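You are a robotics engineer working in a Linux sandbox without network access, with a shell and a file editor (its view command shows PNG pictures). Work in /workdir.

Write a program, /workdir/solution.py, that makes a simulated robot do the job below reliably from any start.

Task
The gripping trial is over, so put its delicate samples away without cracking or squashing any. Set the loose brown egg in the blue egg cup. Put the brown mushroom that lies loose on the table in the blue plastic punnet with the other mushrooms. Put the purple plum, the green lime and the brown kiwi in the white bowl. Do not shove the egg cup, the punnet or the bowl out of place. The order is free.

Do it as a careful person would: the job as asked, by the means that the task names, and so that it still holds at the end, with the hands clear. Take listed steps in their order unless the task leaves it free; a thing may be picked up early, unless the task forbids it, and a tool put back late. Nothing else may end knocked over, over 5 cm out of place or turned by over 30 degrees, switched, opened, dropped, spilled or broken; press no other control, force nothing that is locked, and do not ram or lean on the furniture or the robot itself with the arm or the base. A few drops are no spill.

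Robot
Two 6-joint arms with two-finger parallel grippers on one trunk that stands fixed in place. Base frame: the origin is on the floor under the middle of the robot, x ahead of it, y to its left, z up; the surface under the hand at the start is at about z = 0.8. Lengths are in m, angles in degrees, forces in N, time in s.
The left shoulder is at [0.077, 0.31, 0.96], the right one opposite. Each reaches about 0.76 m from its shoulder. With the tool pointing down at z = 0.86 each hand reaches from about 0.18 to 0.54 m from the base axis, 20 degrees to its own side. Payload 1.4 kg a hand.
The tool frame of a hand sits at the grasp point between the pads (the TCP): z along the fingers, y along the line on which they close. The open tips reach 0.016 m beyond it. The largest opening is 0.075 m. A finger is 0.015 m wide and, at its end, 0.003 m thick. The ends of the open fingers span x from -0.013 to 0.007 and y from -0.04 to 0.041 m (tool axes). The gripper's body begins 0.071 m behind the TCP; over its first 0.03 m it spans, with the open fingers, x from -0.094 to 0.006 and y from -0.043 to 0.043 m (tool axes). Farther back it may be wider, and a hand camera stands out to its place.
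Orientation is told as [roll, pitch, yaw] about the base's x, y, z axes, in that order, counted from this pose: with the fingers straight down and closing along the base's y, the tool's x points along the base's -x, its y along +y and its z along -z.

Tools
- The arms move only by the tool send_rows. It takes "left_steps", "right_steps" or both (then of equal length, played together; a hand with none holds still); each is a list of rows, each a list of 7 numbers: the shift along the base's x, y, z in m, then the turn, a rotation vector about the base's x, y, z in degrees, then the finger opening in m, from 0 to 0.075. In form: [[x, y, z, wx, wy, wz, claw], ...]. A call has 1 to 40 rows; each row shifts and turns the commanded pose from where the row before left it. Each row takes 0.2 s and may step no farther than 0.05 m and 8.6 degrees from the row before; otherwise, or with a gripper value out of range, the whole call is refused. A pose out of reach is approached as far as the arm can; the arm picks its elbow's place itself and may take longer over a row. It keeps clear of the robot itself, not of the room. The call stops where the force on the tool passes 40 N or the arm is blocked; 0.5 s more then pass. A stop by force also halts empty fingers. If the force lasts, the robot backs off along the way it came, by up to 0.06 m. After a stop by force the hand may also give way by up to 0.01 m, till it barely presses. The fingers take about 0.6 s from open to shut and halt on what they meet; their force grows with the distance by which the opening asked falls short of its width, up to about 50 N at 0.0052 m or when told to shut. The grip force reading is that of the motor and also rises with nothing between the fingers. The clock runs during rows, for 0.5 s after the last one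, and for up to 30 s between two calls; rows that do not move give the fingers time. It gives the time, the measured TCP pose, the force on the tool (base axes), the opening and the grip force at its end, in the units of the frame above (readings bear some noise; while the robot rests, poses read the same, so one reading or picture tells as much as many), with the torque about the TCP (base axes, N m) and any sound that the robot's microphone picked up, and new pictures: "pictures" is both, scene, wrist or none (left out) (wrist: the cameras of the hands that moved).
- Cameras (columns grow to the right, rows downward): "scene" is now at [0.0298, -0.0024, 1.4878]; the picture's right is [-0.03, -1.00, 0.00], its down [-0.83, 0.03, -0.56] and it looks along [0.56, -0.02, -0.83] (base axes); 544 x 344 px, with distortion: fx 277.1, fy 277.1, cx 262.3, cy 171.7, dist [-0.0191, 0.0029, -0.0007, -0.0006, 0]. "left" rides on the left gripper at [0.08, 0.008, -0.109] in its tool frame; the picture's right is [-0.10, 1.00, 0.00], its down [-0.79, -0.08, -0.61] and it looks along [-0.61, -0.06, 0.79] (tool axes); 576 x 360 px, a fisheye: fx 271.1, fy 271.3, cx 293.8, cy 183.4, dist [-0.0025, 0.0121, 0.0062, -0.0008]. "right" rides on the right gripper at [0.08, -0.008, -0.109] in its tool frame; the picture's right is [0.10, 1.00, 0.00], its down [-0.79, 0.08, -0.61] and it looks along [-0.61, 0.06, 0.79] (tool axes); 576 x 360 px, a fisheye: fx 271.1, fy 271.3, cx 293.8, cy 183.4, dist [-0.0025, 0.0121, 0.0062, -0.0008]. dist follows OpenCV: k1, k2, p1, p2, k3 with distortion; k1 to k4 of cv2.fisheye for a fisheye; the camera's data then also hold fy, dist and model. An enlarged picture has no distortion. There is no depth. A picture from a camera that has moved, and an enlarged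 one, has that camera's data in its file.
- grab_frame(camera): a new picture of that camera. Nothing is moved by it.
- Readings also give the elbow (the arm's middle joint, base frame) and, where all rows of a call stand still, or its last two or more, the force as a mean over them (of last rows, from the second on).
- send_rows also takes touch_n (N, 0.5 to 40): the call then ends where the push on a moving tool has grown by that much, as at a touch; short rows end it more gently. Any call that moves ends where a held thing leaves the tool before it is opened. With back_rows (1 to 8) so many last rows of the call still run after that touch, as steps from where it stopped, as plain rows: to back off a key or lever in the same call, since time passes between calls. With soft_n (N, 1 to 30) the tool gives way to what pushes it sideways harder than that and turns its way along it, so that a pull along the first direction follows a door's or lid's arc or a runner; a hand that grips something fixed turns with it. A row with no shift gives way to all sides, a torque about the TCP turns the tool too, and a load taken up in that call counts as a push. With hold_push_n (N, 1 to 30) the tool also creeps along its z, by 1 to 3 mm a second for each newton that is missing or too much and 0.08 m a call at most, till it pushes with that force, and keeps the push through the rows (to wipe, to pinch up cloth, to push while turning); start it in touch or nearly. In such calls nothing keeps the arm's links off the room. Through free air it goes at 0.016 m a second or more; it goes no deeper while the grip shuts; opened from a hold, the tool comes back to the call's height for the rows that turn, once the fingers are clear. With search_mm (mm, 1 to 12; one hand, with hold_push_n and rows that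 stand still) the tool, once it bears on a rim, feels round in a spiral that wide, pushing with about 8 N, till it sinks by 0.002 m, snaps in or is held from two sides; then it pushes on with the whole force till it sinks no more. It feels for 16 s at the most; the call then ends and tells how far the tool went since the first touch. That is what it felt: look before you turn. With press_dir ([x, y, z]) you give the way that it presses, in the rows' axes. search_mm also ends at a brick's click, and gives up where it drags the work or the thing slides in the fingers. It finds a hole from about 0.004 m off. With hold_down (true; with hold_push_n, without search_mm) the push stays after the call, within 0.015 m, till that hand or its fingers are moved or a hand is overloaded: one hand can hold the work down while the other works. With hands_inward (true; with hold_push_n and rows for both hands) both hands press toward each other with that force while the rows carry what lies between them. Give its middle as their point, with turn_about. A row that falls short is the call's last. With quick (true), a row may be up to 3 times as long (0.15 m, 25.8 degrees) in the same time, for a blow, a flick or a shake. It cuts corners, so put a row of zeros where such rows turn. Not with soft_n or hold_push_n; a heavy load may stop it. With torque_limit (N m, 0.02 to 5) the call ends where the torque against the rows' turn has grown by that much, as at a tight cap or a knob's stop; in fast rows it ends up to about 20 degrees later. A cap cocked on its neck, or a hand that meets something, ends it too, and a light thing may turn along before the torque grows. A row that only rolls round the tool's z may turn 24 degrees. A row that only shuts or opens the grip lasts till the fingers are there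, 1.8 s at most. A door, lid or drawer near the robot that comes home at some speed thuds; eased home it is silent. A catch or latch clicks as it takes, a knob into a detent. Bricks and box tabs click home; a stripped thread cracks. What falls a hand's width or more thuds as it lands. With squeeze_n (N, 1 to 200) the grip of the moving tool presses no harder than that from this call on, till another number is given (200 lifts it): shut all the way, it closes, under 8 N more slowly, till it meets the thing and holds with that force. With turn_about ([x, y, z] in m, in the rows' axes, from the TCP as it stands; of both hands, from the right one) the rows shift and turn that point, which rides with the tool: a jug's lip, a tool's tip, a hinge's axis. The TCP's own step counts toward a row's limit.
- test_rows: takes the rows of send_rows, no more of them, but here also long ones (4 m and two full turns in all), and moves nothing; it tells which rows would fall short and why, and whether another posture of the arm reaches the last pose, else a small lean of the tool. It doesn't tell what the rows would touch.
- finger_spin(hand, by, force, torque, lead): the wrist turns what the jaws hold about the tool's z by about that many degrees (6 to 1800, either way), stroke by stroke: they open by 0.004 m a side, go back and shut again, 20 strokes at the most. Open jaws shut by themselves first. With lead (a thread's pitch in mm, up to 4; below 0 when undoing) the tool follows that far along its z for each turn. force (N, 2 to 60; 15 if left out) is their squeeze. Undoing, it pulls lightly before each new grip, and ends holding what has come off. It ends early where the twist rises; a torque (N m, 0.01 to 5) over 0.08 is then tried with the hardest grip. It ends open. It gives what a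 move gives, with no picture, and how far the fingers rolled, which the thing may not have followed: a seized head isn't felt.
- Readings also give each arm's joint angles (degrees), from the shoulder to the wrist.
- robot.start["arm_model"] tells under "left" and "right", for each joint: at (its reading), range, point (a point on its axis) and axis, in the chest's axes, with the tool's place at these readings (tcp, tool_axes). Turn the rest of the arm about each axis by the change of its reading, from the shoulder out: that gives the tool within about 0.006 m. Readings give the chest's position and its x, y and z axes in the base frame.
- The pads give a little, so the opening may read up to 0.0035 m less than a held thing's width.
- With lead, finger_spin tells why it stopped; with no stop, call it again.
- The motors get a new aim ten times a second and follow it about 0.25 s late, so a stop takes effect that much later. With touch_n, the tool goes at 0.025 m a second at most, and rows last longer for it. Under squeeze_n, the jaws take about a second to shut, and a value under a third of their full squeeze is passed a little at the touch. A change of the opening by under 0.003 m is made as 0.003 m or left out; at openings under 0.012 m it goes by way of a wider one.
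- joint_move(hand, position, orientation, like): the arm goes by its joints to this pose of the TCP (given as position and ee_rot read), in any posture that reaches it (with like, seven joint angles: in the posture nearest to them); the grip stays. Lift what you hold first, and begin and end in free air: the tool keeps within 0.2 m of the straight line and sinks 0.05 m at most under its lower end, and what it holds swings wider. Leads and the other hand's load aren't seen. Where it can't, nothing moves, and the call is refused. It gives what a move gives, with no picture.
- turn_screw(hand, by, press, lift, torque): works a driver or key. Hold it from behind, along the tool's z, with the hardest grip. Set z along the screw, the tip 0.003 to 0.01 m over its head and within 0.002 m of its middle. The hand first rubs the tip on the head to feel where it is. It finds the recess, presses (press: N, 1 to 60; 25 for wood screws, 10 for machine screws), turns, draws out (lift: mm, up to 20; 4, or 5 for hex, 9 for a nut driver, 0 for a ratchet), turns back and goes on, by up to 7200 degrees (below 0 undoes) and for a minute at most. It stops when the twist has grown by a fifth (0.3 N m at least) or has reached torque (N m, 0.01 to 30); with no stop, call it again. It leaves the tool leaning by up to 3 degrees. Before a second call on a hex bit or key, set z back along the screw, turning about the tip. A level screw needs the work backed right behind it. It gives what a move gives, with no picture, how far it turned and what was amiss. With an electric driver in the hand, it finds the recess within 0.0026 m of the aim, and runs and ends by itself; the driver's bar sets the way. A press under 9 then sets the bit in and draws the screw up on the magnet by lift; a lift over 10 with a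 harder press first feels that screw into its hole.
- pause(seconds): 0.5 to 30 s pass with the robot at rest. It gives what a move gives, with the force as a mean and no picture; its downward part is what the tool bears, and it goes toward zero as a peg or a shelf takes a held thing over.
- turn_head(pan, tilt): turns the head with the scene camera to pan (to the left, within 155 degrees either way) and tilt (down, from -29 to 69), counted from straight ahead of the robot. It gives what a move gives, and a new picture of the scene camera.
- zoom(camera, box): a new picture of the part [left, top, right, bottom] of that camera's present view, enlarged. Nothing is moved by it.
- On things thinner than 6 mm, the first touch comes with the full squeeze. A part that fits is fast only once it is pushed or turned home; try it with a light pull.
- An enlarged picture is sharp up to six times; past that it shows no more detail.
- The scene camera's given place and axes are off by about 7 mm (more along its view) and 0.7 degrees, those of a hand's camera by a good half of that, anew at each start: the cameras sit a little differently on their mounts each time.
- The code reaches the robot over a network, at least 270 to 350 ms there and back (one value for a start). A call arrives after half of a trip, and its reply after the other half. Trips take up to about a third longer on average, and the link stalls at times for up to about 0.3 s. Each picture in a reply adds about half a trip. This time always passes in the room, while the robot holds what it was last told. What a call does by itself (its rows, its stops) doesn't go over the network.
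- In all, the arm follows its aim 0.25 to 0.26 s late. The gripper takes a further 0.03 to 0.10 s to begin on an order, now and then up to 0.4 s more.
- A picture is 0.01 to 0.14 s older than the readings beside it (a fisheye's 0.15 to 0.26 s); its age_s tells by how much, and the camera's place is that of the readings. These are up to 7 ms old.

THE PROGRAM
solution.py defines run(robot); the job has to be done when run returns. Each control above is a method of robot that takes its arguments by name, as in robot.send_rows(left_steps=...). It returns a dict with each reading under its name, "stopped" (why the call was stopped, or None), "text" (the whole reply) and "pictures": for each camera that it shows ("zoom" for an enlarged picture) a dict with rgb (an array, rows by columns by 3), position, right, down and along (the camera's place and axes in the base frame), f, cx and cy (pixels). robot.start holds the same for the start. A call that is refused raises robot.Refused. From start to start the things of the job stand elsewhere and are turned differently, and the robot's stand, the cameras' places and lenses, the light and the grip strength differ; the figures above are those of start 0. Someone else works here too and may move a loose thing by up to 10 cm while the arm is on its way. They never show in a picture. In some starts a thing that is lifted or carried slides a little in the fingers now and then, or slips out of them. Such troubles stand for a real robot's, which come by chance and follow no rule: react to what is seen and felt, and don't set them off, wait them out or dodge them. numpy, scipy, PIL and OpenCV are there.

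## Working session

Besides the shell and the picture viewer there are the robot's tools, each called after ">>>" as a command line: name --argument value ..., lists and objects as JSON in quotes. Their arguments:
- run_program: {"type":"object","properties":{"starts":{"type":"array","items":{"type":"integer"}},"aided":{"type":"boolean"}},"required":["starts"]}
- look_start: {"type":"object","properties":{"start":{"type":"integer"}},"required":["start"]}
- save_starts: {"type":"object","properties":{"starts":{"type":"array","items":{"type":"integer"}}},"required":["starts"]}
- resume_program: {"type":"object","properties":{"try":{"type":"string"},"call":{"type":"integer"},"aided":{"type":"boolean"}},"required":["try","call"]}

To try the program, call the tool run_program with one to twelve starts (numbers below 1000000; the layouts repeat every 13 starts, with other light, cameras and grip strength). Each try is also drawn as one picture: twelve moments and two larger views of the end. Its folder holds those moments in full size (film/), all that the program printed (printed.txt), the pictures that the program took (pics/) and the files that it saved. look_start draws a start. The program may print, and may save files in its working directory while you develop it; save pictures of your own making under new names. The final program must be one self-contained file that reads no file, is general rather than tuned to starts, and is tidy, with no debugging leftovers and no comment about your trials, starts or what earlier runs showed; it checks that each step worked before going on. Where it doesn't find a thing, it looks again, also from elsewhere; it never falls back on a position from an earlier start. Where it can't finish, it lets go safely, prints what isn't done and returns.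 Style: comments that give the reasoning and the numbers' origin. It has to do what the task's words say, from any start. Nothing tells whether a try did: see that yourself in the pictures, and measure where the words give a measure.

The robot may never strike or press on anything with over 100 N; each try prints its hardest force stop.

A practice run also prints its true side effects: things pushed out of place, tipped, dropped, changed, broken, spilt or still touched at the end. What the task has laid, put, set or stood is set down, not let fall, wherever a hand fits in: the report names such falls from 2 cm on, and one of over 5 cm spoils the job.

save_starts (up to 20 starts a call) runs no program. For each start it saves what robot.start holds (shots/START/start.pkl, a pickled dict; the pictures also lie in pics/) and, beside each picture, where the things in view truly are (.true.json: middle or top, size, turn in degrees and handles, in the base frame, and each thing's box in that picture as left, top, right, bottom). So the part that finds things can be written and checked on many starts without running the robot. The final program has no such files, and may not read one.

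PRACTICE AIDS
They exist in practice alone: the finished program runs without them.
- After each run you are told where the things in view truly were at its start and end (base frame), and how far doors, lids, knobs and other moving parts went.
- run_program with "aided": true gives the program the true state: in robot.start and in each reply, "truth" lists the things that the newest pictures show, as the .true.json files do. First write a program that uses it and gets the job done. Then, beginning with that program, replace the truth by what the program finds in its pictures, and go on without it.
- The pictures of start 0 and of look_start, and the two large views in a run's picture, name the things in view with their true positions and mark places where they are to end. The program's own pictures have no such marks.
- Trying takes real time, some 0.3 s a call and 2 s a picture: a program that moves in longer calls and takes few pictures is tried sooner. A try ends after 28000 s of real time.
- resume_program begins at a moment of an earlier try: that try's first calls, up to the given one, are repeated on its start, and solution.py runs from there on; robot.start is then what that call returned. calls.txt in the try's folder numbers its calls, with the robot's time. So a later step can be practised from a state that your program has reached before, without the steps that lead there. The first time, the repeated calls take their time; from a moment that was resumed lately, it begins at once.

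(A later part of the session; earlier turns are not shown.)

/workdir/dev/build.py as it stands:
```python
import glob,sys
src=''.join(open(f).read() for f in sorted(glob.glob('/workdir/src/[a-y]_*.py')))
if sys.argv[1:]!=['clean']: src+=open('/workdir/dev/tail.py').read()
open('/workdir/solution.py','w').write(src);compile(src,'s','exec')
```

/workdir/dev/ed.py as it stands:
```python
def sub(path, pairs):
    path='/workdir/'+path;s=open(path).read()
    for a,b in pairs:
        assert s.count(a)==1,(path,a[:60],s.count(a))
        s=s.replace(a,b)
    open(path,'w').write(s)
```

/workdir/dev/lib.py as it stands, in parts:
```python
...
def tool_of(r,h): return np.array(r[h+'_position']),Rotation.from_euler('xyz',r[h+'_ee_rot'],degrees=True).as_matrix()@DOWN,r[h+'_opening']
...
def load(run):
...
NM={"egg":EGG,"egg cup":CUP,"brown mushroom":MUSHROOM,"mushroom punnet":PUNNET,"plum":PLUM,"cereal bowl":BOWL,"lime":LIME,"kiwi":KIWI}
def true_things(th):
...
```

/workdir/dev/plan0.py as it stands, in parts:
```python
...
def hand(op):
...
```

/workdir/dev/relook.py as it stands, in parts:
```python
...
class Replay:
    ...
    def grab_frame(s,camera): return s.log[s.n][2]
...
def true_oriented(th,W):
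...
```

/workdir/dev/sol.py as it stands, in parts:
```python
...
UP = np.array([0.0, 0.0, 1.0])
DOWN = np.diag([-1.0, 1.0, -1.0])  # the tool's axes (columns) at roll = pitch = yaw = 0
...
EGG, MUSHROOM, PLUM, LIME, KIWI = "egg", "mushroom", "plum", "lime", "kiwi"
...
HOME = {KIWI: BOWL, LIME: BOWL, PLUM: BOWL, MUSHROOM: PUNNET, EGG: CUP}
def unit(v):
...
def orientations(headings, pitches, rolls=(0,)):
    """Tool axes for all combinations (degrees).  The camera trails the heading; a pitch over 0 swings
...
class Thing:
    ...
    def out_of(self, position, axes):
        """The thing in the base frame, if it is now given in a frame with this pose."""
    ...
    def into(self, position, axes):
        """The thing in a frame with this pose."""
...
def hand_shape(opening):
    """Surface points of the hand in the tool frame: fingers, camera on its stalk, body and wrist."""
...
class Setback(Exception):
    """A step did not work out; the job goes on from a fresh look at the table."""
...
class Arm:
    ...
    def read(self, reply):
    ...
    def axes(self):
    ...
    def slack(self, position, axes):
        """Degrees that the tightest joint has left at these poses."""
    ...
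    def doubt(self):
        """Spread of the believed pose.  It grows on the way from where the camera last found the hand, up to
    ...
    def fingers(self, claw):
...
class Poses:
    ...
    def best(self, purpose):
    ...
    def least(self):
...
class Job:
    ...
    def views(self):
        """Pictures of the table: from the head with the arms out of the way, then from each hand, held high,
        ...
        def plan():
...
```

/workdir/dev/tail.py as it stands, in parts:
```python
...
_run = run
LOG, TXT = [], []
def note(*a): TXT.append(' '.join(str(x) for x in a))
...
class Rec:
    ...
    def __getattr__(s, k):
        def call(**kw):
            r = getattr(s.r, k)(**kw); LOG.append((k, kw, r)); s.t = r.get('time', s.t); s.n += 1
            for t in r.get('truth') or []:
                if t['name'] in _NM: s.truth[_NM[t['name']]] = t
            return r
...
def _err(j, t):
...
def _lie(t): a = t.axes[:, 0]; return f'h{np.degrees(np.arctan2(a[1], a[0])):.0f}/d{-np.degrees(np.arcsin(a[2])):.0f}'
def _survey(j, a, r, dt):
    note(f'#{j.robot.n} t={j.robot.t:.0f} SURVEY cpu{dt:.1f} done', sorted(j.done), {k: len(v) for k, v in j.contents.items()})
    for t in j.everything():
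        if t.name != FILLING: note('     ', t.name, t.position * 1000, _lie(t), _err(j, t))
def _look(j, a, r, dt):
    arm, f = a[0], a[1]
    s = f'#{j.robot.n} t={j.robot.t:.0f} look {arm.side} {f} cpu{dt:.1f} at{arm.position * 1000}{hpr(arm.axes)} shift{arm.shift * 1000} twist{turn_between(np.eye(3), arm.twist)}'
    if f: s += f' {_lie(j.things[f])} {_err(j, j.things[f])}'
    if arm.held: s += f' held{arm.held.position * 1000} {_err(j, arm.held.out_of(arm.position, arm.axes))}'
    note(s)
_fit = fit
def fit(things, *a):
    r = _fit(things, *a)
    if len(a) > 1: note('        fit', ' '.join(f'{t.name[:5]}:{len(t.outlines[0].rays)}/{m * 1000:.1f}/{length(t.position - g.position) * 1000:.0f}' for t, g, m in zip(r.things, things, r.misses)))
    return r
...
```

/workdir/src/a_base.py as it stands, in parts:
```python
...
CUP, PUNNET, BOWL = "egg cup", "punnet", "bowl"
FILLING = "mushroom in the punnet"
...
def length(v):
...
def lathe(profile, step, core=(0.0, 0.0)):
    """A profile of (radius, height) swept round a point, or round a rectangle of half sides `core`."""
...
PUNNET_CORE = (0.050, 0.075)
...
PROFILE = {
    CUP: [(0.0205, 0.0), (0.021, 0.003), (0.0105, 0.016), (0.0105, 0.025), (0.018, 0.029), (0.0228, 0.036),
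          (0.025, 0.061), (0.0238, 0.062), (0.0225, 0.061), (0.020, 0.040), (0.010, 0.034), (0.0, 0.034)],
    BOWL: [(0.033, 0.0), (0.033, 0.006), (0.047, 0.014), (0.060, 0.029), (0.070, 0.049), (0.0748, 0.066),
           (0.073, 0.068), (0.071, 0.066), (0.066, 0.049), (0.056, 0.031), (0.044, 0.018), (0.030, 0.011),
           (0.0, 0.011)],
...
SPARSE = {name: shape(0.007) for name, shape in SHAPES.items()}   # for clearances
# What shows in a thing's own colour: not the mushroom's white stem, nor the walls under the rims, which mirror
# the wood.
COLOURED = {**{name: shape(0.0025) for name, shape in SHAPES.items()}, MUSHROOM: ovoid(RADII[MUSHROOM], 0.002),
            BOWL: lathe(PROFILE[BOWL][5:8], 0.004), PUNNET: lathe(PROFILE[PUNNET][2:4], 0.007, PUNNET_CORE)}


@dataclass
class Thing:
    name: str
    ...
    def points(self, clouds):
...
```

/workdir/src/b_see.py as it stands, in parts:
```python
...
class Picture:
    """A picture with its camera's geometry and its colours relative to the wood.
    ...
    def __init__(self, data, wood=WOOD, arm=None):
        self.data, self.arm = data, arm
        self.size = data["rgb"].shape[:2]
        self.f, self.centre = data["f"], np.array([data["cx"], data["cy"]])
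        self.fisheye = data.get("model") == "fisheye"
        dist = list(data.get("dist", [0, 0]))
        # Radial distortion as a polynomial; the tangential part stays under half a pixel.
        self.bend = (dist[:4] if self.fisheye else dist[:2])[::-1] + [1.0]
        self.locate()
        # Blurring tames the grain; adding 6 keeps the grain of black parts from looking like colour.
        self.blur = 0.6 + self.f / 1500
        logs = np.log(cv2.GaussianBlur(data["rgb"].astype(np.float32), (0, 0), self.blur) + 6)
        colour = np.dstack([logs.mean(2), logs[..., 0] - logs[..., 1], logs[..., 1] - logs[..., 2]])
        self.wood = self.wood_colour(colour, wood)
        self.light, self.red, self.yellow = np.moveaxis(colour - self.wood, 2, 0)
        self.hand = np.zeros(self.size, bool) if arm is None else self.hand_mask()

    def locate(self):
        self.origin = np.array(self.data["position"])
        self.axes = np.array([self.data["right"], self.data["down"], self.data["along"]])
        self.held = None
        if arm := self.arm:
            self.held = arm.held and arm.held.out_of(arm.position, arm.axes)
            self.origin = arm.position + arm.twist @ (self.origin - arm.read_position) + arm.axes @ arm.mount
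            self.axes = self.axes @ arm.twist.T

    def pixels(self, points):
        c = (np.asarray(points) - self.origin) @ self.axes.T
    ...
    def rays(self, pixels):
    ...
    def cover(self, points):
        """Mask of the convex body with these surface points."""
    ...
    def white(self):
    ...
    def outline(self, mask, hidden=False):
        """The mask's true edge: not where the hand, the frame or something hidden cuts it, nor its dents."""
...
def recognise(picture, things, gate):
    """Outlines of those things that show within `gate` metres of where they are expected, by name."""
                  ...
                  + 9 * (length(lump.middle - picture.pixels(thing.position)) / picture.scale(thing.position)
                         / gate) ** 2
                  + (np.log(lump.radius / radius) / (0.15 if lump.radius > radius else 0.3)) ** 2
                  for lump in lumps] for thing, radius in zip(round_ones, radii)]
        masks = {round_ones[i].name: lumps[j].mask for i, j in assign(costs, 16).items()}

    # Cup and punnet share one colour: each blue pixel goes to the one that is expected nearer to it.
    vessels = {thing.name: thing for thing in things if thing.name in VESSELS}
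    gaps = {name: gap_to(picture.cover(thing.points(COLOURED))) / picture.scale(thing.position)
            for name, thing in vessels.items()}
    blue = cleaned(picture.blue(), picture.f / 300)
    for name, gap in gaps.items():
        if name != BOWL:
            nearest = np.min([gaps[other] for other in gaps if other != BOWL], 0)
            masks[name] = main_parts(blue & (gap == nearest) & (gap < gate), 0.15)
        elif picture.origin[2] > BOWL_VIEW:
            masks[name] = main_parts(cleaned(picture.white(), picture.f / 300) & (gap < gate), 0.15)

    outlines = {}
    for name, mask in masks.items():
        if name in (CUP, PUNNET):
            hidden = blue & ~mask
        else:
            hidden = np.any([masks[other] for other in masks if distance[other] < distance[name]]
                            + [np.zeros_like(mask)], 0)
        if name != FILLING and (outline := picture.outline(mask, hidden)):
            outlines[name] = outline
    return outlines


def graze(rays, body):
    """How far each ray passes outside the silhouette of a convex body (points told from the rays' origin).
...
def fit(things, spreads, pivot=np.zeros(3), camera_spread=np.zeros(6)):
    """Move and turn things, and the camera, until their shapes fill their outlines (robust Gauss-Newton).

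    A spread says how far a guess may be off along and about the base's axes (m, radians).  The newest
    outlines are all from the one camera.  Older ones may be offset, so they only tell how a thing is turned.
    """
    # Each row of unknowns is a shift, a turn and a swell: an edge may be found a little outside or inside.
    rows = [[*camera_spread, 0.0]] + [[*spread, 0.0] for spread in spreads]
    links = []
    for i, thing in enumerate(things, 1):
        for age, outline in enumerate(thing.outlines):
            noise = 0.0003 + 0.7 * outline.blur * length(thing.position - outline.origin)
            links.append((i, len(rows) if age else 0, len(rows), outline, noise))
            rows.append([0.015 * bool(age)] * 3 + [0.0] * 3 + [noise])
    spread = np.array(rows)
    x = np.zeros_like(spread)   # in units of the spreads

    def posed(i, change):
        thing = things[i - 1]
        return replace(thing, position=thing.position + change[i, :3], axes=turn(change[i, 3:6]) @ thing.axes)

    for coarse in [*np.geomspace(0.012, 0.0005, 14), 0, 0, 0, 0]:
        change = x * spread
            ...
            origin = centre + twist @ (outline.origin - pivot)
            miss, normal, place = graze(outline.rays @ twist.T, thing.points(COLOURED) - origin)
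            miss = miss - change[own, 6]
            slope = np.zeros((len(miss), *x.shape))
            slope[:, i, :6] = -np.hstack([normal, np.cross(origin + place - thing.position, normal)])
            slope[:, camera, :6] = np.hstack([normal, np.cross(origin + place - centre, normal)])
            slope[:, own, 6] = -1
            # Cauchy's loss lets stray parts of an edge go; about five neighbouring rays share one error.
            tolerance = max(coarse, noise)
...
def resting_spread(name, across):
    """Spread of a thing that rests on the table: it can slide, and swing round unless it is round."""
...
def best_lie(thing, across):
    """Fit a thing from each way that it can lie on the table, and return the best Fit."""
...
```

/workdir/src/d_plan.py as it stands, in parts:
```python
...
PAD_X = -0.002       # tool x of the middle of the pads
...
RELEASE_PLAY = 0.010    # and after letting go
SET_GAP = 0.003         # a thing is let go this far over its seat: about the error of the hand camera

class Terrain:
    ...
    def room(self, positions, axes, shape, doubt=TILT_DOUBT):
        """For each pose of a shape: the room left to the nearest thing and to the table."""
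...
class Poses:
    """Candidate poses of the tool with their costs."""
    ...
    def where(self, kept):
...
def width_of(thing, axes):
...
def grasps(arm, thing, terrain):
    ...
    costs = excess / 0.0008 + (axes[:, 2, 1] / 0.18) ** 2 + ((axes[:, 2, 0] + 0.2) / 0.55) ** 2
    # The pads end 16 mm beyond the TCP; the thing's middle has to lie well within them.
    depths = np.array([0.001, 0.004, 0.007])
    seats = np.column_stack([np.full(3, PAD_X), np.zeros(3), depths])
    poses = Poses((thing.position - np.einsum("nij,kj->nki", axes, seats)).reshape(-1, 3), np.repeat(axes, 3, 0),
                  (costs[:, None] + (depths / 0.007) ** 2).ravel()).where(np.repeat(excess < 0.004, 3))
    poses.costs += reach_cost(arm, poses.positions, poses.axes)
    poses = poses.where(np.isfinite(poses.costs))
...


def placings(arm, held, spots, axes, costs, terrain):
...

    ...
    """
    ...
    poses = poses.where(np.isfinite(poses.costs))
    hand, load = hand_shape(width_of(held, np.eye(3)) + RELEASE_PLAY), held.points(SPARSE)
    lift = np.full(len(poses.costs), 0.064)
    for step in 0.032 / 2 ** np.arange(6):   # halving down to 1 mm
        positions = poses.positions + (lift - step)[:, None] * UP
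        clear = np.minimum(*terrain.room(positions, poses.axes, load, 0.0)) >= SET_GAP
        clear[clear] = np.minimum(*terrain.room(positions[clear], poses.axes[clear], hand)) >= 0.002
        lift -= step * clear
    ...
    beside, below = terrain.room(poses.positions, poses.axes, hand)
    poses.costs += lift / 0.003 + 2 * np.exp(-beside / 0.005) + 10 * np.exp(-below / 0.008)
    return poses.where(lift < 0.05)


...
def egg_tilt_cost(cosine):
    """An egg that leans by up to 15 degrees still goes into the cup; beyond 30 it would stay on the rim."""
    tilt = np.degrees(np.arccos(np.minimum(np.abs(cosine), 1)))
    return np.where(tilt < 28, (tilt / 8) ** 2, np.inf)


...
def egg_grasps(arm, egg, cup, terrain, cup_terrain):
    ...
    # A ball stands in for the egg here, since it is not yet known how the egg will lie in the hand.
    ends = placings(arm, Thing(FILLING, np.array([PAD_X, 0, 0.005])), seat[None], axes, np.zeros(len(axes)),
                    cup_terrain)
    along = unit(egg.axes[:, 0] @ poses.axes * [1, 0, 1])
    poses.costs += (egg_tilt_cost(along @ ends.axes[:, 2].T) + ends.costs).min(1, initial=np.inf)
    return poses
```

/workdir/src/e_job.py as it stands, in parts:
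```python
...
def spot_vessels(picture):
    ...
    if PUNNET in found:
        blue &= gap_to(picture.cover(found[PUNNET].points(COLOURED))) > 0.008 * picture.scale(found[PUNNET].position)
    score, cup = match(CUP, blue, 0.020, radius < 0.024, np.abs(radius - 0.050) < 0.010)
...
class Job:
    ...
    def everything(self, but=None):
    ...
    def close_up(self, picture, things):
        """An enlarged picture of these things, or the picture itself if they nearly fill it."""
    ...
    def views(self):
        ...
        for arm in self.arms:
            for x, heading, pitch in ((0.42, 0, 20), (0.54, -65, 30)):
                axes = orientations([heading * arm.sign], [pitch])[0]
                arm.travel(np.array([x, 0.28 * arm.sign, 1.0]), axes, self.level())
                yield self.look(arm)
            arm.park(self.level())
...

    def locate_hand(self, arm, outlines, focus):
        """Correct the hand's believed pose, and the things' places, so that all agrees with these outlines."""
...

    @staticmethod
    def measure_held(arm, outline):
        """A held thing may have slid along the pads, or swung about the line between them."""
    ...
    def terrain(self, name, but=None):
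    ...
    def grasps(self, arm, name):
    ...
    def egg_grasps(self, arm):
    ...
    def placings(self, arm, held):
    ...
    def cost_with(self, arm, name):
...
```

View /workdir/dev/m1.png

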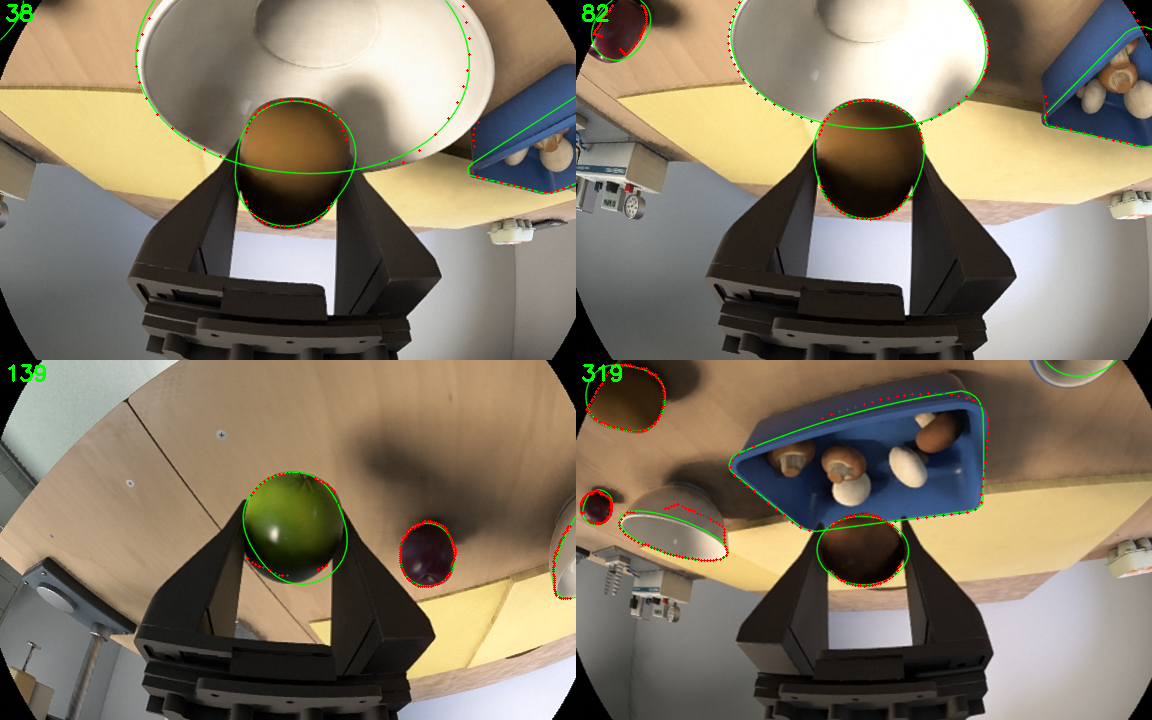

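```bash
cd /workdir/dev; python - <<'E'
from ed import sub
sub('src/a_base.py',[
('''# What shows in a thing's own colour: not the mushroom's white stem, nor the walls under the rims, which mirror
# the wood.
''','''# What is sure to show in a thing's own colour.  The mushroom's stem is white.  The walls under the rims
# mirror the wood, so that their colour may end anywhere between rim and foot.
'''),
('''lathe(PROFILE[PUNNET][2:4], 0.007, PUNNET_CORE)}
''','''lathe(PROFILE[PUNNET][2:4], 0.007, PUNNET_CORE)}
WALLED = {name: np.vstack([COLOURED[name], SPARSE[name]]) for name in (BOWL, PUNNET)}
''')])
sub('src/b_see.py',[
('''            miss, normal, place = graze(outline.rays @ twist.T, thing.points(COLOURED) - origin)
            miss = miss - change[own, 6]
''','''            miss, normal, place = edge_miss(thing, origin, outline.rays @ twist.T, change[own, 6])
'''),
('''            slope[:, own, 6] = -1
''','''            slope[:, own, 6] = -length(normal)
'''),
('''@dataclass
class Fit:''','''def edge_miss(thing, origin, rays, swell):
    """The same for a thing's coloured edge.  An edge on a vessel's wall is no miss, and has no normal."""
    miss, normal, place = graze(rays, thing.points(COLOURED) - origin)
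    outside = miss > swell
    if thing.name in WALLED:
        miss[outside], normal[outside], place[outside] = graze(rays[outside], thing.points(WALLED) - origin)
    telling = ~outside | (miss > swell)
    return (miss - swell) * telling, normal * telling[:, None], place


@dataclass
class Fit:'''),
('picture.cover(thing.points(COLOURED))','picture.cover(thing.points(SPARSE))'),
('''        if name != FILLING and (outline''','''        if name in gaps:
            hidden = hidden | (gaps[name] >= gate)
        if name != FILLING and (outline'''),
])
sub('src/e_job.py',[('found[PUNNET].points(COLOURED)','found[PUNNET].points(SPARSE)')])
E
python relook.py 008_start0 340 38 82 139 319| sed 's/  */ /g'; grep -A0 '"lime"' -h ../shots/0/pics/000_scene.true.json | head -3; python - <<'E'
import json
for k in (0,4,5):
  for t in json.load(open(f'/workdir/shots/{k}/pics/000_scene.true.json'))['things']:
    if t['name'] in('lime','kiwi','plum','egg'): print({a:b for a,b in t.items() if a not in('box','corners')})
E
```

```text
33 kiwi bowl shift [-1.3 2.8 -3.1] tw [ 1.1 -0.7 -2.3] held [ 2.5 -0.6 -3. ] err [-7. -1.4 2.4]
38 the bowl is not where it was 0.933
41 kiwi - shift [-0.6 -0.4 6. ] tw [-1.6 1.2 -3.2] held [-2. 0. 4.] err [-3.5 1.8 9.3]
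46 kiwi - shift [-0.2 -1.1 -4.7] tw [-2. -1.8 -1.6] held [-2. 0. 4.] err [-1.3 -0. -1.8]
82 kiwi bowl shift [-1.6 3.2 0.2] tw [ 0.1 -0.1 -2.9] held [0.6 0.2 4.1] err [-6.3 2.1 3.2]
86 kiwi bowl shift [-0.1 3.5 -1.4] tw [ 0.5 -0.1 -3. ] held [-0.1 -0.7 4.6] err [-4.8 0.5 2. ]
89 kiwi - shift [ 0.3 1.6 -0.6] tw [-1. 0. -3.4] held [-2. -2.5 8. ] err [ 1. -0.6 2.8]
94 kiwi - shift [-0. -1. -0.3] tw [-0.5 0.1 -2.9] held [-0.9 -1.5 5.8] err [-0.9 -2.2 3.9]
128 lime bowl shift [-0.1 0.1 -2.9] tw [ 1.2 -0.3 -2.5] held [-0.7 -1.5 3.8] err [ 1.7 -1.4 -4.1]
132 the bowl is not where it was 0.925
135 lime - shift [ 0.3 4.7 -5.6] tw [-1.3 -1.9 -3. ] held [-4.4 2.1 7.2] err [ 3.3 2.5 -7.6]
139 lime - shift [-0.1 4. -2.1] tw [-2.2 -2. -3.4] held [-2.6 2.9 4.2] err [ 1.3 4.4 -3.3]
172 lime bowl shift [-0.1 0.4 -2.8] tw [ 0.7 0. -3. ] held [-1.7 -1. 9.6] err [-0.2 -1.3 -3.2]
179 the bowl is not where it was 0.925
182 lime - shift [ 0.7 4.8 -4.1] tw [-0.5 -1.5 -2.9] held [-1.1 0.1 10.3] err [-1.2 3.1 -5. ]
187 lime - shift [ 0.1 2. -2.6] tw [-1.3 -2. -3.1] held [-4.2 1.8 14.2] err [ 3.1 1.3 -5.8]
221 plum bowl shift [ 0.3 -0.1 -3. ] tw [ 0.8 1.3 -3.1] held [-8.3 0.3 18.7] err [ 1.9 1.1 -1.4]
228 the bowl is not where it was 0.924
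231 plum - shift [0.1 4.9 0. ] tw [ 0.4 0.3 -3.2] held [-6.1 0.5 17.8] err [-1.3 3.9 0.9]
236 plum - shift [-13.5 7.4 -2.7] tw [-0.7 -1. 1.9] held [-6.2 1.4 17.6] err [-14.6 8.2 -3.1]
271 plum bowl shift [ 0.3 0.2 -3.1] tw [ 0.7 0.1 -2.9] held [-6.7 -0.1 19.4] err [ 3.6 0.6 -2.9]
278 the bowl is not where it was 0.926
281 plum - shift [ 1.8 3.6 -2.3] tw [ 1.1 0.9 -2.7] held [-6.8 0.6 21.6] err [ 5.9 3.2 -4.6]
286 plum - shift [ 1.8 5.7 -0.7] tw [ 1. 0.4 -2.6] held [-6.7 0.4 22. ] err [ 7.1 6.7 -3.1]
319 mush punn shift [ 2.3 -6.6 -0.9] tw [-3.5 -2.6 0.9] held [-5.8 -0.4 1. ] err [ 5.9 -0.2 -8.6]
323 mush punn shift [ 1.9 -5.1 -1.2] tw [-2.9 -3.3 1. ] held [-4.6 -0.7 -0.3] err [ 2.7 -0.6 -5.9]
[-0.2 1.5 -1.7] [4.9 2.7 4.3]
{"time_s": 0.0, "things": [{"name": "egg", "centre": [0.486, 0.345, 0.819], "size": [0.043, 0.043, 0.057], "yaw": 170.0, "tilt": 98, "foot_top_z": [0.788, 0.851], "box": [130, 168, 150, 183]}, {"name": "egg cup", "centre": [0.469, 0.204, 0.831], "size": [0.05, 0.05, 0.062], "yaw": -169.0, "tilt": 0, "foot_top_z": [0.8, 0.862], "box": [176, 164, 196, 189]}, {"name": "brown mushroom", "centre": [0.377, 0.164, 0.819], "size": [0.049, 0.048, 0.038], "yaw": -33.0, "tilt": 0, "foot_top_z": [0.8, 0.838], "box": [189, 198, 208, 215]}, {"name": "mushroom punnet", "centre": [0.578, 0.07, 0.825], "size": [0.18, 0.13, 0.05], "yaw": -90.0, "tilt": 0, "foot_top_z": [0.8, 0.85], "box": [201, 124, 267, 168]}, {"name": "plum", "centre": [0.553, -0.389, 0.827], "corners": [[0.569, -0.37, 0.823], [0.536, -0.37, 0.819], [0.535, -0.408, 0.829], [0.568, -0.408, 0.834]], "top_z": 0.854}, {"name": "cereal bowl", "centre": [0.581, -0.185, 0.834], "size": [0.15, 0.148, 0.068], "yaw": 90.0, "tilt": 0, "foot_top_z": [0.8, 0.868], "box": [294, 117, 345, 159]}, {"name": "lime", "centre":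 [0.442, -0.404, 0.824], "corners": [[0.47, -0.403, 0.821], [0.451, -0.378, 0.82], [0.415, -0.404, 0.826], [0.435, -0.43, 0.819]], "top_z": 0.847, "box": [394, 176, 411, 190]}, {"name": "kiwi", "centre": [0.404, -0.179, 0.823], "corners": [[0.437, -0.187, 0.822], [0.421, -0.151, 0.821], [0.371, -0.173, 0.82], [0.388, -0.207, 0.82]], "top_z": 0.847, "box": [313, 182, 336, 206]}, {"name": "small brown mushroom", "centre": [0.553, 0.009, 0.821], "size": [0.045, 0.044, 0.035], "yaw": -50.0, "tilt": 166, "foot_top_z": [0.798, 0.844], "box": [248, 148, 262, 159]}, {"name": "small brown mushroom", "centre": [0.583, 0.045, 0.82], "size": [0.04, 0.041, 0.032], "yaw": 42.0, "tilt": 161, "foot_top_z": [0.797, 0.843], "box": [237, 142, 249, 154]}, {"name": "white mushroom", "centre": [0.62, 0.04, 0.818], "size": [0.039, 0.038, 0.03], "yaw": -132.0, "tilt": 53, "foot_top_z": [0.791, 0.845], "box": [239, 132, 250, 142]}, {"name": "small brown mushroom", "centre": [0.556, 0.133, 0.82], "size": [0.042, 0.045, 0.034], "yaw": 109.0, "tilt": 52, "foot_top_z": [0.785, 0.855], "box": [207, 149, 220, 160]}]}
{'name': 'egg', 'centre': [0.486, 0.345, 0.819], 'size': [0.043, 0.043, 0.057], 'yaw': 170.0, 'tilt': 98, 'foot_top_z': [0.788, 0.851]}
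{'name': 'plum', 'centre': [0.553, -0.389, 0.827], 'top_z': 0.854}
{'name': 'lime', 'centre': [0.442, -0.404, 0.824], 'top_z': 0.847}
{'name': 'kiwi', 'centre': [0.404, -0.179, 0.823], 'top_z': 0.847}
{'name': 'egg', 'centre': [0.412, 0.438, 0.819], 'size': [0.043, 0.043, 0.057], 'yaw': -73.0, 'tilt': 102, 'foot_top_z': [0.785, 0.854]}
{'name': 'plum', 'centre': [0.505, -0.223, 0.827], 'top_z': 0.854}
{'name': 'lime', 'centre': [0.468, -0.334, 0.824], 'top_z': 0.847}
{'name': 'kiwi', 'centre': [0.395, 0.055, 0.823], 'top_z': 0.847}
{'name': 'egg', 'centre': [0.47, 0.333, 0.819], 'size': [0.043, 0.043, 0.057], 'yaw': 2.0, 'tilt': 102, 'foot_top_z': [0.785, 0.854]}
{'name': 'plum', 'centre': [0.666, -0.333, 0.827], 'top_z': 0.854}
{'name': 'lime', 'centre': [0.475, -0.242, 0.824], 'top_z': 0.847}
{'name': 'kiwi', 'centre': [0.451, 0.124, 0.823], 'top_z': 0.847}
```

```bash
cd /workdir/dev; cat > grip.py <<'E'
from relook import *
log=load(sys.argv[1]);W={}
for n,(k,kw,r) in enumerate(log):
    true_oriented(r.get('truth'),W)
    if k=='send_rows':
        h='left' if 'left_steps' in kw else 'right'
        if 'squeeze_n' in kw and kw[h+'_steps'][0][6]==0:
            P,R,o=tool_of(r,h);name=min(HOME,key=lambda m:length(W[m].position-P) if m in W else 9)
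            s=f"{n} {name[:4]} read z {P[2]*1000:.0f} open {o*1000:.1f} before {(W[name].position-P)@R*1000}";c=0
            for k2,kw2,r2 in log[n+1:]:
                if k2=='turn_head': break
                if k2=='grab_frame':
                    W2={};true_oriented(r2.get('truth'),W2);P,R,o=tool_of(r2,h)
                    if name in W2 and c<3: s+=f" | {o*1000:.1f} {(W2[name].position-P)@R*1000}";c+=1
            print(s)
E
python grip.py 008_start0 | sed 's/  */ /g'; grep TOOK ../runs/008_start0/notes.txt | sed 's/opening.*held//' | tr '\n' ' '
```

```text
#30 TOOK kiwi  [0.1 0.  2.9] #79 TOOK kiwi  [-0.9  0.   7.5] #125 TOOK lime  [-1.8  0.   1.8] #169 TOOK lime  [-3.9  0.   4.1] #218 TOOK plum  [-2.8  0.   1.5] #268 TOOK plum  [-1.7  0.   4.9] #316 TOOK mushroom  [-1.8  0.  -0.5] #355 TOOK mushroom  [-0.7  0.   4.7] #398 TOOK kiwi  [-5.1  0.   2.3] #445 TOOK kiwi  [-2.1  0.   1.1] #493 TOOK lime  [-0.6  0.   6.2] #540 TOOK lime  [-0.1  0.   6. ] #584 TOOK plum  [-1.4  0.   5.8] #627 TOOK kiwi  [-3.8  0.   2.7] #658 TOOK lime  [-4.9  0.   0.2] #703 TOOK lime  [-4.2  0.   0.1] Traceback (most recent call last):
  File "/workdir/dev/grip.py", line 13, in <module>
    W2={};true_oriented(r2.get('truth'),W2);P,R,o=tool_of(r2,h)
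                                                  ~~~~~~~^^^^^^
  File "/workdir/dev/lib.py", line 7, in tool_of
    def tool_of(r,h): return np.array(r[h+'_position']),Rotation.from_euler('xyz',r[h+'_ee_rot'],degrees=True).as_matrix()@DOWN,r[h+'_opening']
                                      ~^^^^^^^^^^^^^^^
KeyError: 'right_position'
```

```bash
cd /workdir/dev; python - <<'E'
s=open('grip.py').read()
s=s.replace("                if k2=='grab_frame':","                if k2=='send_rows': rr=r2\n                if k2=='grab_frame':").replace("tool_of(r2,h)","tool_of(rr,h)")
open('grip.py','w').write(s)
E
python grip.py 008_start0 | sed 's/  */ /g'
```

```text
29 kiwi read z 828 open 50.7 before [ 0.3 -1.3 5.1] | 50.3 [0.7 2.3 5.2] | 50.3 [ 0.1 -0.3 5.3] | 50.3 [-4.9 1.9 7.3]
78 kiwi read z 833 open 49.9 before [ 0. 4.1 10.2] | 49.5 [-1.3 1.8 9.5] | 49.5 [-2. 1.2 10.3] | 49.5 [-1.8 -0.6 11.5]
124 lime read z 826 open 45.6 before [-1.6 1.8 1.8] | 45.6 [-0.4 0.2 2. ] | 45.6 [-0.1 0.8 2.4] | 45.6 [-1.6 2.6 4.4]
168 lime read z 833 open 46.4 before [-3.4 3. 9.5] | 46.4 [-2.1 -0.4 9.4] | 46.4 [-1.4 2.3 8.9] | 46.4 [-2.6 2.2 9.8]
217 plum read z 839 open 45.6 before [-9.1 0.7 18.8] | 45.6 [-5.5 -1. 18.7] | 45.6 [-6.1 1.7 18.4] | 45.6 [-6.6 0.9 19.3]
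267 plum read z 838 open 48.4 before [-6.1 1.9 17.1] | 48.4 [-3.8 -0.6 17.6] | 48.4 [-4.8 1.3 17.3] | 48.4 [-4.7 1.7 17.7]
315 mush read z 823 open 44.5 before [-10.3 -4.6 -1.8] | 42.9 [-9. -5.1 -6.2] | 42.9 [-6.9 -4.5 -4.8] | 42.9 [-7.6 -6.1 -5.7]
354 egg read z 830 open 55.4 before [-4. 0.3 11. ] | 55.4 [-5.7 -3.9 4.5] | 55.4 [-7.7 -4.8 3.9] | 55.4 [-7.4 -3.7 3.2]
397 kiwi read z 826 open 49.1 before [-6.6 -1.7 4.1] | 49.1 [-6.5 1.9 3.8] | 49.1 [-7.6 -0.3 3.6] | 49.1 [-7.3 -1.2 4.5]
444 kiwi read z 823 open 50.7 before [-1.8 -0.8 0.3] | 50.7 [-1.6 2. -0.4] | 50.7 [-2. 1.7 0.3] | 50.7 [-2.3 -0.4 1.8]
492 lime read z 830 open 46.8 before [0.7 3.3 5.7] | 46.8 [2.3 0. 4.4] | 46.8 [1.5 1.6 4.5] | 46.8 [0. 2.5 5.5]
539 lime read z 830 open 45.2 before [2.1 2.5 5.6] | 45.2 [ 3.9 -0.8 5. ] | 45.2 [4.5 0.3 4.6] | 45.2 [2.6 2.9 6.8]
583 plum read z 848 open 41.7 before [-10.5 1. 27.2] | 38.6 [-7. -0.9 27.9] | 38.6 [-8.5 -0.9 27.7] | 38.6 [-12.9 1.4 25.6]
626 kiwi read z 826 open 49.9 before [-4.2 -0.6 3.9] | 49.9 [-4. 2.7 4. ] | 49.9 [-3.5 0.4 3.8] | 49.9 [-3.8 2. 3.8]
657 lime read z 823 open 46.4 before [-5.4 1.9 0.1] | 46.4 [-8. -0.2 0.5] | 46.4 [-6. 1.6 -2.2] | 46.4 [-6.4 2.3 1.8]
702 lime read z 821 open 45.2 before [ 0.4 2.2 -2.8] | 45.2 [-1.1 0.3 -2.3] | 45.2 [-0. 2.6 -1.6] | 45.2 [ 0.3 2.4 -1.6]
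```

```bash
cd /workdir/dev; python - <<'E'
from ed import sub
s=open('/workdir/src/e_job.py').read()
a=s.index('    def locate_hand');b=s.index('    @staticmethod\n    def measure_held')
s=s[:a]+'''    def fit_hand(self, arm, outlines, focus=None):
        """How the hand's believed pose and the things' places have to change to agree with these outlines."""
        seen = [replace(thing, outlines=(outlines[name], *thing.outlines[:2 * (name == focus)]))
                for name, thing in self.things.items() if name in outlines]
        if not seen:
            return Fit([], [], np.zeros(3), np.eye(3), 0.0)
        # The scene camera places things against each other to about 3 mm.
        return fit(seen, [resting_spread(thing.name, 0.003) for thing in seen], arm.position, arm.doubt())

    def look(self, arm, focus=None):
        """Find the hand among the things with its own camera; measure the focus, and what it holds, closely."""
        data = self.robot.grab_frame(camera=arm.side)["pictures"][arm.side]
        wide = Picture(data, arm.wood, arm)
        # A first, generous search tells where the things seem to be from this hand.
        rough = self.fit_hand(arm, recognise(wide, self.everything(), 0.025 + 3 * arm.doubt()[0]))
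        seeming = [thing.into(arm.position + rough.shift, rough.twist).out_of(arm.position, np.eye(3))
                   for thing in self.everything()]
        outlines = recognise(wide, seeming, 0.02)
        subjects = [thing for thing in seeming if thing.name == focus] + ([wide.held] if wide.held else [])
        if subjects and (near := self.close_up(wide, subjects)) is not wide:
            sharp = recognise(near, seeming, 0.02)
            outlines.update({thing.name: sharp[thing.name] for thing in subjects if thing.name in sharp})
        if arm.held:
            self.measure_held(arm, outlines.get(arm.held.name))

        result = self.fit_hand(arm, outlines, focus)
        arm.shift, arm.twist = arm.shift + result.shift, result.twist @ arm.twist
        arm.wood, arm.located_at = wide.wood, (arm.read_position, arm.read_axes)
        seen = {thing.name: thing for thing, miss in zip(result.things, result.misses) if miss < 0.002}
        self.things.update({name: replace(thing, outlines=self.things[name].outlines) for name, thing in seen.items()})
        if focus:
            if focus not in seen:
                raise Setback(f"the {focus} is not where it was")
            self.things[focus] = best_lie(seen[focus], 0.0005).things[0] if focus == EGG else seen[focus]
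        return data

'''+s[b:]
open('/workdir/src/e_job.py','w').write(s)
sub('src/e_job.py',[('yield self.look(arm)','yield Picture(self.look(arm), arm.wood, arm)')])
sub('src/b_see.py',[
('''        self.locate()
''','''        self.origin = np.array(data["position"])
        self.axes = np.array([data["right"], data["down"], data["along"]])
        self.held = None
        if arm:
            self.origin = arm.position + arm.twist @ (self.origin - arm.read_position) + arm.axes @ arm.mount
            self.axes = self.axes @ arm.twist.T
            self.held = arm.held and arm.held.out_of(arm.position, arm.axes)
'''),
('''    def locate(self):
        self.origin = np.array(self.data["position"])
        self.axes = np.array([self.data["right"], self.data["down"], self.data["along"]])
        self.held = None
        if arm := self.arm:
            self.held = arm.held and arm.held.out_of(arm.position, arm.axes)
            self.origin = arm.position + arm.twist @ (self.origin - arm.read_position) + arm.axes @ arm.mount
            self.axes = self.axes @ arm.twist.T

''',''),
('        self.data, self.arm = data, arm\n','        self.arm = arm\n'),
('''[0.0] * 3 + [noise])''','''[0.0] * 3 + [np.hypot(noise, 0.0006)])'''),
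('''a swell: an edge may be found a little outside or inside.''','''a swell: an edge may be found a little outside or inside,
    # and the shapes are true to about 0.6 mm.'''),
])
E
cat > plan.py <<'E'
from lib import *
class R0:
    def __init__(s,k): s.start=pickle.load(open(f'/workdir/shots/{k}/start.pkl','rb'))
def hpr(R):
    e = Rotation.from_matrix(R @ DOWN.T).as_euler('ZXY', degrees=True); return np.array([e[0], -e[2], e[1]]).round(0).astype(int)
def truth(k):
    W={}
    for j in (k%13,k%13+13,k%13+26):
      for t in json.load(open(f'/workdir/shots/{j}/pics/000_scene.true.json'))['things']:
        if t['name'] in NM and NM[t['name']] not in W:
            T=list(true_things([t]).values())[0];n=T.name;h=d=0
            if n==EGG: h,d=t['yaw']-90,t['tilt']-90
            elif 'corners' in t:
                c=np.array(t['corners']);e=max(c[1]-c[0],c[2]-c[1],key=np.linalg.norm);h=np.degrees(np.arctan2(e[1],e[0]));d=90*(n==PLUM)
            T.axes=Rotation.from_euler('ZY',[h,d],degrees=True).as_matrix();W[n]=T
    return W
FILL=[Thing(FILLING,np.array([x,y,19])/1000) for x,y in((-22,63),(20,35),(-25,-61),(5,-25),(42,-30))]
def job_of(k):
    job=Job(R0(k));job.things=truth(k);job.contents[PUNNET]=list(FILL);return job
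if __name__=='__main__':
  for k in range(13):
    job=job_of(k);s=f'{k}'
    for name in HOME:
        if name not in job.things or HOME[name] not in job.things: s+=f' {name}?';continue
        c=[job.cost_with(a,name) for a in job.arms];arm=job.arms[np.argmin(c)];s+=f' | {name[:4]} {arm.side[0]}{min(c):.0f}'
        if not np.isfinite(min(c)): s+=f' g{min(job.grasps(a,name).least() for a in job.arms):.0f}';continue
        P,A=(job.egg_grasps(arm) if name==EGG else job.grasps(arm,name)).best('');held=job.things.pop(name).into(P,A)
        P2,A2=job.placings(arm,held).best('');t=held.out_of(P2,A2).into(job.things[HOME[name]].position,np.eye(3));job.contents[HOME[name]].append(t)
        s+=f' {hpr(A) if name==EGG else hpr(A)[1]}>{hpr(A2) if name==EGG else hpr(A2)[1]} {(t.position*1000).round().astype(int)}'
    print(s)
  a=job.arms[0]
  for x,h,p in((.42,0,20),(.54,-65,30)): print(a.slack(np.array([x,.28,1.0]),orientations([h],[p])[0]))
  print(a.slack(np.array([.26,.62,.98]),orientations([55],[12])[0]))
E
python plan.py | sed 's/  */ /g'
```

```text
0 | kiwi r6 5>36 [24 6 42] | lime r11 10>28 [-30 -12 59] | plum r18 20>52 [ 18 -36 78] | mush l9 5>28 [-25 5 31] | egg l10 [80 20 0]>[ 97 -58 0] [ 0 0 74]
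1 | kiwi r11 15>52 [24 6 46] | lime r13 25>44 [-30 -12 63] | plum linf g2 | mush l10 35>44 [-20 10 39] | egg l12 [-25 30 0]>[-101 -54 0] [ 0 0 74]
2 | kiwi r10 45>52 [18 18 49] | lime r20 50>44 [-24 -24 68] | plum linf g1 | mush l10 10>36 [-25 5 39] | egg l10 [-75 -5 0]>[-13 62 0] [ 0 0 77]
3 | kiwi r13 50>52 [18 18 49] | lime r15 20>44 [-18 -30 67] | plum linf g2 | mush l9 15>36 [-20 5 37] | egg l15 [ 5 40 0]>[-106 -50 10] [ 0 0 81]
4 | kiwi r7 20>36 [18 12 41] | lime r13 10>36 [-30 -18 63] | plum r17 15>52 [ 24 -30 76] | mush l7 5>12 [-25 5 32] | egg l10 [10 45 0]>[118 -58 0] [ 0 0 80]
5 | kiwi l8 10>52 [ 24 -18 46] | lime r11 10>36 [-30 6 56] | plum r16 45>44 [18 36 70] | mush l8 15>28 [-25 5 32] | egg l10 [ 95 -15 0]>[ 6 62 0] [ 0 0 77]
6 | kiwi r7 25>44 [18 12 41] | lime r13 15>44 [-30 -18 62] | plum r17 35>52 [ 24 -30 76] | mush l8 15>28 [-25 5 32] | egg l11 [-60 -10 0]>[ 8 62 0] [ 0 0 77]
7 | kiwi r9 25>52 [24 6 46] | lime r13 15>44 [-30 -12 63] | plum linf g1 | mush l9 15>36 [-30 5 35] | egg l11 [115 -25 0]>[16 62 0] [ 0 0 79]
8 | kiwi r7 20>44 [18 12 40] | lime r12 5>36 [-24 -24 60] | plum r17 35>44 [-24 36 73] | mush l8 10>20 [-25 5 32] | egg l13 [-20 40 0]>[120 -50 0] [ 0 0 78]
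9 | kiwi r7 5>28 [12 18 40] | lime r12 5>28 [-24 -24 62] | plum r16 10>44 [ 36 -18 72] | mush l7 10>12 [-25 5 33] | egg l12 [-95 25 0]>[-92 -54 10] [ 0 0 80]
10 | kiwi r9 25>52 [24 6 46] | lime r13 10>44 [-30 -12 63] | plum linf g2 | mush l12 30>52 [-20 10 42] | egg l10 [ 95 -15 0]>[ 2 62 0] [ 0 0 77]
11 | kiwi r7 20>44 [18 12 40] | lime r12 10>28 [-30 -18 61] | plum r17 25>44 [ 24 -30 73] | mush l8 15>28 [-25 5 31] | egg l22 [ 85 0 -21]>[-111 -26 10] [ 0 0 81]
12 | kiwi r7 25>44 [18 12 41] | lime r13 5>36 [-30 -18 62] | plum r17 35>52 [ 24 -30 76] | mush l9 10>28 [-25 5 31] | egg l11 [35 40 0]>[117 -58 0] [ 0 0 78]
26.852481670056832
-0.11288901516817873
19.310407605052404
```

```bash
cd /workdir/dev; python - <<'E'
from ed import sub
sub('src/d_plan.py',[
('''    # The pads end 16 mm beyond the TCP; the thing's middle has to lie well within them.
    depths = np.array([0.001, 0.004, 0.007])
    seats = np.column_stack([np.full(3, PAD_X), np.zeros(3), depths])
    poses = Poses((thing.position - np.einsum("nij,kj->nki", axes, seats)).reshape(-1, 3), np.repeat(axes, 3, 0),
                  (costs[:, None] + (depths / 0.007) ** 2).ravel()).where(np.repeat(excess < 0.004, 3))
''','''    axes, costs = axes[excess < 0.004], costs[excess < 0.004]
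    # The pads end 16 mm beyond the TCP; the thing's middle has to lie well within them.  The egg may sit
    # towards their edge, since it can only sink into the cup as far as it sticks out below the fingers.
    offsets = np.array([(x, 0, z) for x in ((-0.005, 0, 0.005) if thing.name == EGG else (0,))
                        for z in (0.001, 0.004, 0.007)])
    positions = thing.position - (offsets + [PAD_X, 0, 0]) @ np.swapaxes(axes, 1, 2)
    poses = Poses(positions.reshape(-1, 3), np.repeat(axes, len(offsets), 0),
                  (costs[:, None] + (length(offsets) / 0.008) ** 2).ravel())
'''),
('''    hand, load = hand_shape(width_of(held, np.eye(3)) + RELEASE_PLAY), held.points(SPARSE)
''','''    hand = hand_shape(width_of(held, np.eye(3)) + RELEASE_PLAY)
    # The load may brush what is beside it, so it counts as 2 mm (8 %) smaller, and by as much lower.
    load = held.position + 0.92 * (held.points(SPARSE) - held.position)
'''),
('''        clear = np.minimum(*terrain.room(positions, poses.axes, load, 0.0)) >= SET_GAP
''','''        clear = np.minimum(*terrain.room(positions - (SET_GAP + 0.002) * UP, poses.axes, load, 0.0)) > 0
'''),
('return poses.where(lift < 0.05)','return poses.where(lift < 0.06)'),
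('''    ends = placings(arm, Thing(FILLING, np.array([PAD_X, 0, 0.005])), seat[None], axes, np.zeros(len(axes)),
                    cup_terrain)
    along = unit(egg.axes[:, 0] @ poses.axes * [1, 0, 1])
    poses.costs += (egg_tilt_cost(along @ ends.axes[:, 2].T) + ends.costs).min(1, initial=np.inf)
''','''    ends = placings(arm, Thing(FILLING, np.zeros(3)), seat[None], axes, np.zeros(len(axes)), cup_terrain)
    along = unit(egg.axes[:, 0] @ poses.axes * [1, 0, 1])
    middles = np.einsum("ni,nij->nj", egg.position - poses.positions, poses.axes)
    ups = ends.axes[:, 2].T.astype(np.float32)
    poses.costs += (egg_tilt_cost(along @ ups) + middles @ ups / DROP + ends.costs).min(1, initial=np.inf)
'''),
('lift / 0.003 + 2 *','lift / DROP + 2 *'),
('''SET_GAP = 0.003 ''','''DROP = 0.003            # each so much by which it is let go higher costs 1
SET_GAP = 0.003 '''),
('''    return np.where(tilt < 28, (tilt / 8) ** 2, np.inf)''','''    return np.where(tilt < 28, (tilt / 8) ** 2, np.inf)'''),
])
sub('src/e_job.py',[('(0.54, -65, 30)','(0.52, -55, 35)')])
s=open('plan.py').read().replace('(.54,-65,30)','(.52,-55,35)').replace("c=[job.cost_with(a,name) for a in job.arms];","t0=time.process_time();c=[job.cost_with(a,name) for a in job.arms];dt=time.process_time()-t0;").replace("    print(s)","    print(s,f'{dt:.1f}s')");open('plan.py','w').write(s)
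E
python plan.py | sed 's/  */ /g'
```

```text
0 | kiwi r6 5>36 [24 12 42] | lime r9 10>20 [-30 -12 51] | plum r16 20>52 [ 30 -30 72] | mush l8 10>28 [-25 5 31] | egg l9 [80 20 0]>[ 97 -58 0] [ 0 0 70] 1.3s
1 | kiwi r10 15>52 [24 6 46] | lime r12 25>44 [-30 -12 60] | plum r21 40>52 [-12 36 86] | mush l10 35>44 [-25 0 37] | egg l10 [-25 30 0]>[-101 -54 0] [ 0 0 74] 0.7s
2 | kiwi r10 45>52 [24 12 48] | lime r18 50>44 [-30 -12 63] | plum r20 25>52 [ 12 -36 86] | mush l10 10>28 [-30 5 31] | egg l8 [-75 -5 0]>[-13 62 0] [ 0 0 73] 1.1s
3 | kiwi r13 50>52 [18 18 49] | lime r13 20>36 [-30 -18 61] | plum r20 40>52 [ 24 -30 84] | mush l9 15>36 [-30 5 35] | egg l15 [ 5 40 0]>[-106 -50 10] [ 0 0 80] 0.6s
4 | kiwi r7 20>36 [12 18 40] | lime r12 10>28 [-18 -30 59] | plum r14 15>44 [ 36 -18 67] | mush l6 10>12 [-30 0 30] | egg l10 [10 45 0]>[118 -54 0] [ 0 0 76] 1.0s
5 | kiwi l8 10>52 [ 24 -18 46] | lime r10 10>36 [-30 0 53] | plum r15 45>44 [18 36 65] | mush l8 15>28 [-30 5 31] | egg l9 [ 95 -15 0]>[ 6 62 0] [ 0 0 73] 1.1s
6 | kiwi r6 20>44 [18 18 41] | lime r10 15>28 [-24 -24 55] | plum r15 35>44 [-30 30 68] | mush l7 15>28 [-25 5 31] | egg l9 [-60 -10 0]>[-12 62 0] [ 0 0 73] 1.2s
7 | kiwi r9 25>52 [24 0 45] | lime r12 15>44 [-30 -12 61] | plum r20 30>52 [-12 36 84] | mush l9 15>36 [-30 5 35] | egg l10 [115 -25 0]>[ 6 62 0] [ 0 0 73] 1.1s
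8 | kiwi r7 20>36 [24 6 42] | lime r11 5>20 [-30 -18 58] | plum r16 35>52 [-12 36 70] | mush l7 10>20 [-30 0 30] | egg l12 [-20 45 0]>[120 -46 0] [ 0 0 76] 1.0s
9 | kiwi l6 25>44 [ 12 -18 40] | lime r12 5>52 [-12 36 56] | plum r12 15>12 [-36 -18 64] | mush l6 10>12 [-30 0 30] | egg l11 [-95 25 0]>[-92 -54 10] [ 0 0 74] 1.1s
10 | kiwi r9 25>52 [24 6 46] | lime r12 10>44 [-30 -6 62] | plum r21 40>52 [-6 36 86] | mush l12 30>52 [-20 0 41] | egg l9 [ 95 -15 0]>[ 2 62 0] [ 0 0 73] 1.1s
11 | kiwi r7 20>44 [24 6 41] | lime r10 10>20 [-30 -18 56] | plum r17 25>52 [ 6 42 74] | mush l8 15>28 [-25 0 32] | egg l21 [ 85 0 -21]>[-111 -26 10] [ 0 0 80] 0.9s
12 | kiwi r7 25>44 [18 12 40] | lime r11 5>28 [-30 -18 58] | plum r17 35>52 [ 24 -30 74] | mush l9 10>28 [-25 5 31] | egg l10 [35 45 0]>[-103 -54 0] [ 0 0 74] 0.9s
26.852481670056832
21.82714434533382
19.310407605052404
```

```bash
cd /workdir/dev; python - <<'E'
from ed import sub
sub('dev/tail.py',[
("    arm, f = a[0], a[1]\n","    arm, f = a[0], (a[1:] or [None])[0]\n"),
("            r = getattr(s.r, k)(**kw);","            if s.n > CAP: raise RuntimeError('too many calls')\n            r = getattr(s.r, k)(**kw);"),
("LOG, TXT = [], []","LOG, TXT, CAP = [], [], 260"),
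("    if len(a) > 1: note(","    if len(a) > 1 and (TWICE.append(0) or len(TWICE) % 2 == 0): note("),
("_fit = fit\n","_fit, TWICE = fit, []\n"),
("        if t.name != FILLING: note('     ', t.name, t.position * 1000, _lie(t), _err(j, t))",
 "        if t.name != FILLING and length(SAID.get(t.name, 0) - t.position) > 1e-4: SAID[t.name] = t.position; note('     ', t.name, t.position * 1000, _lie(t), _err(j, t))"),
("def _survey(","SAID = {}\ndef _survey("),
])
E
python build.py
```

```text
(no output)
```

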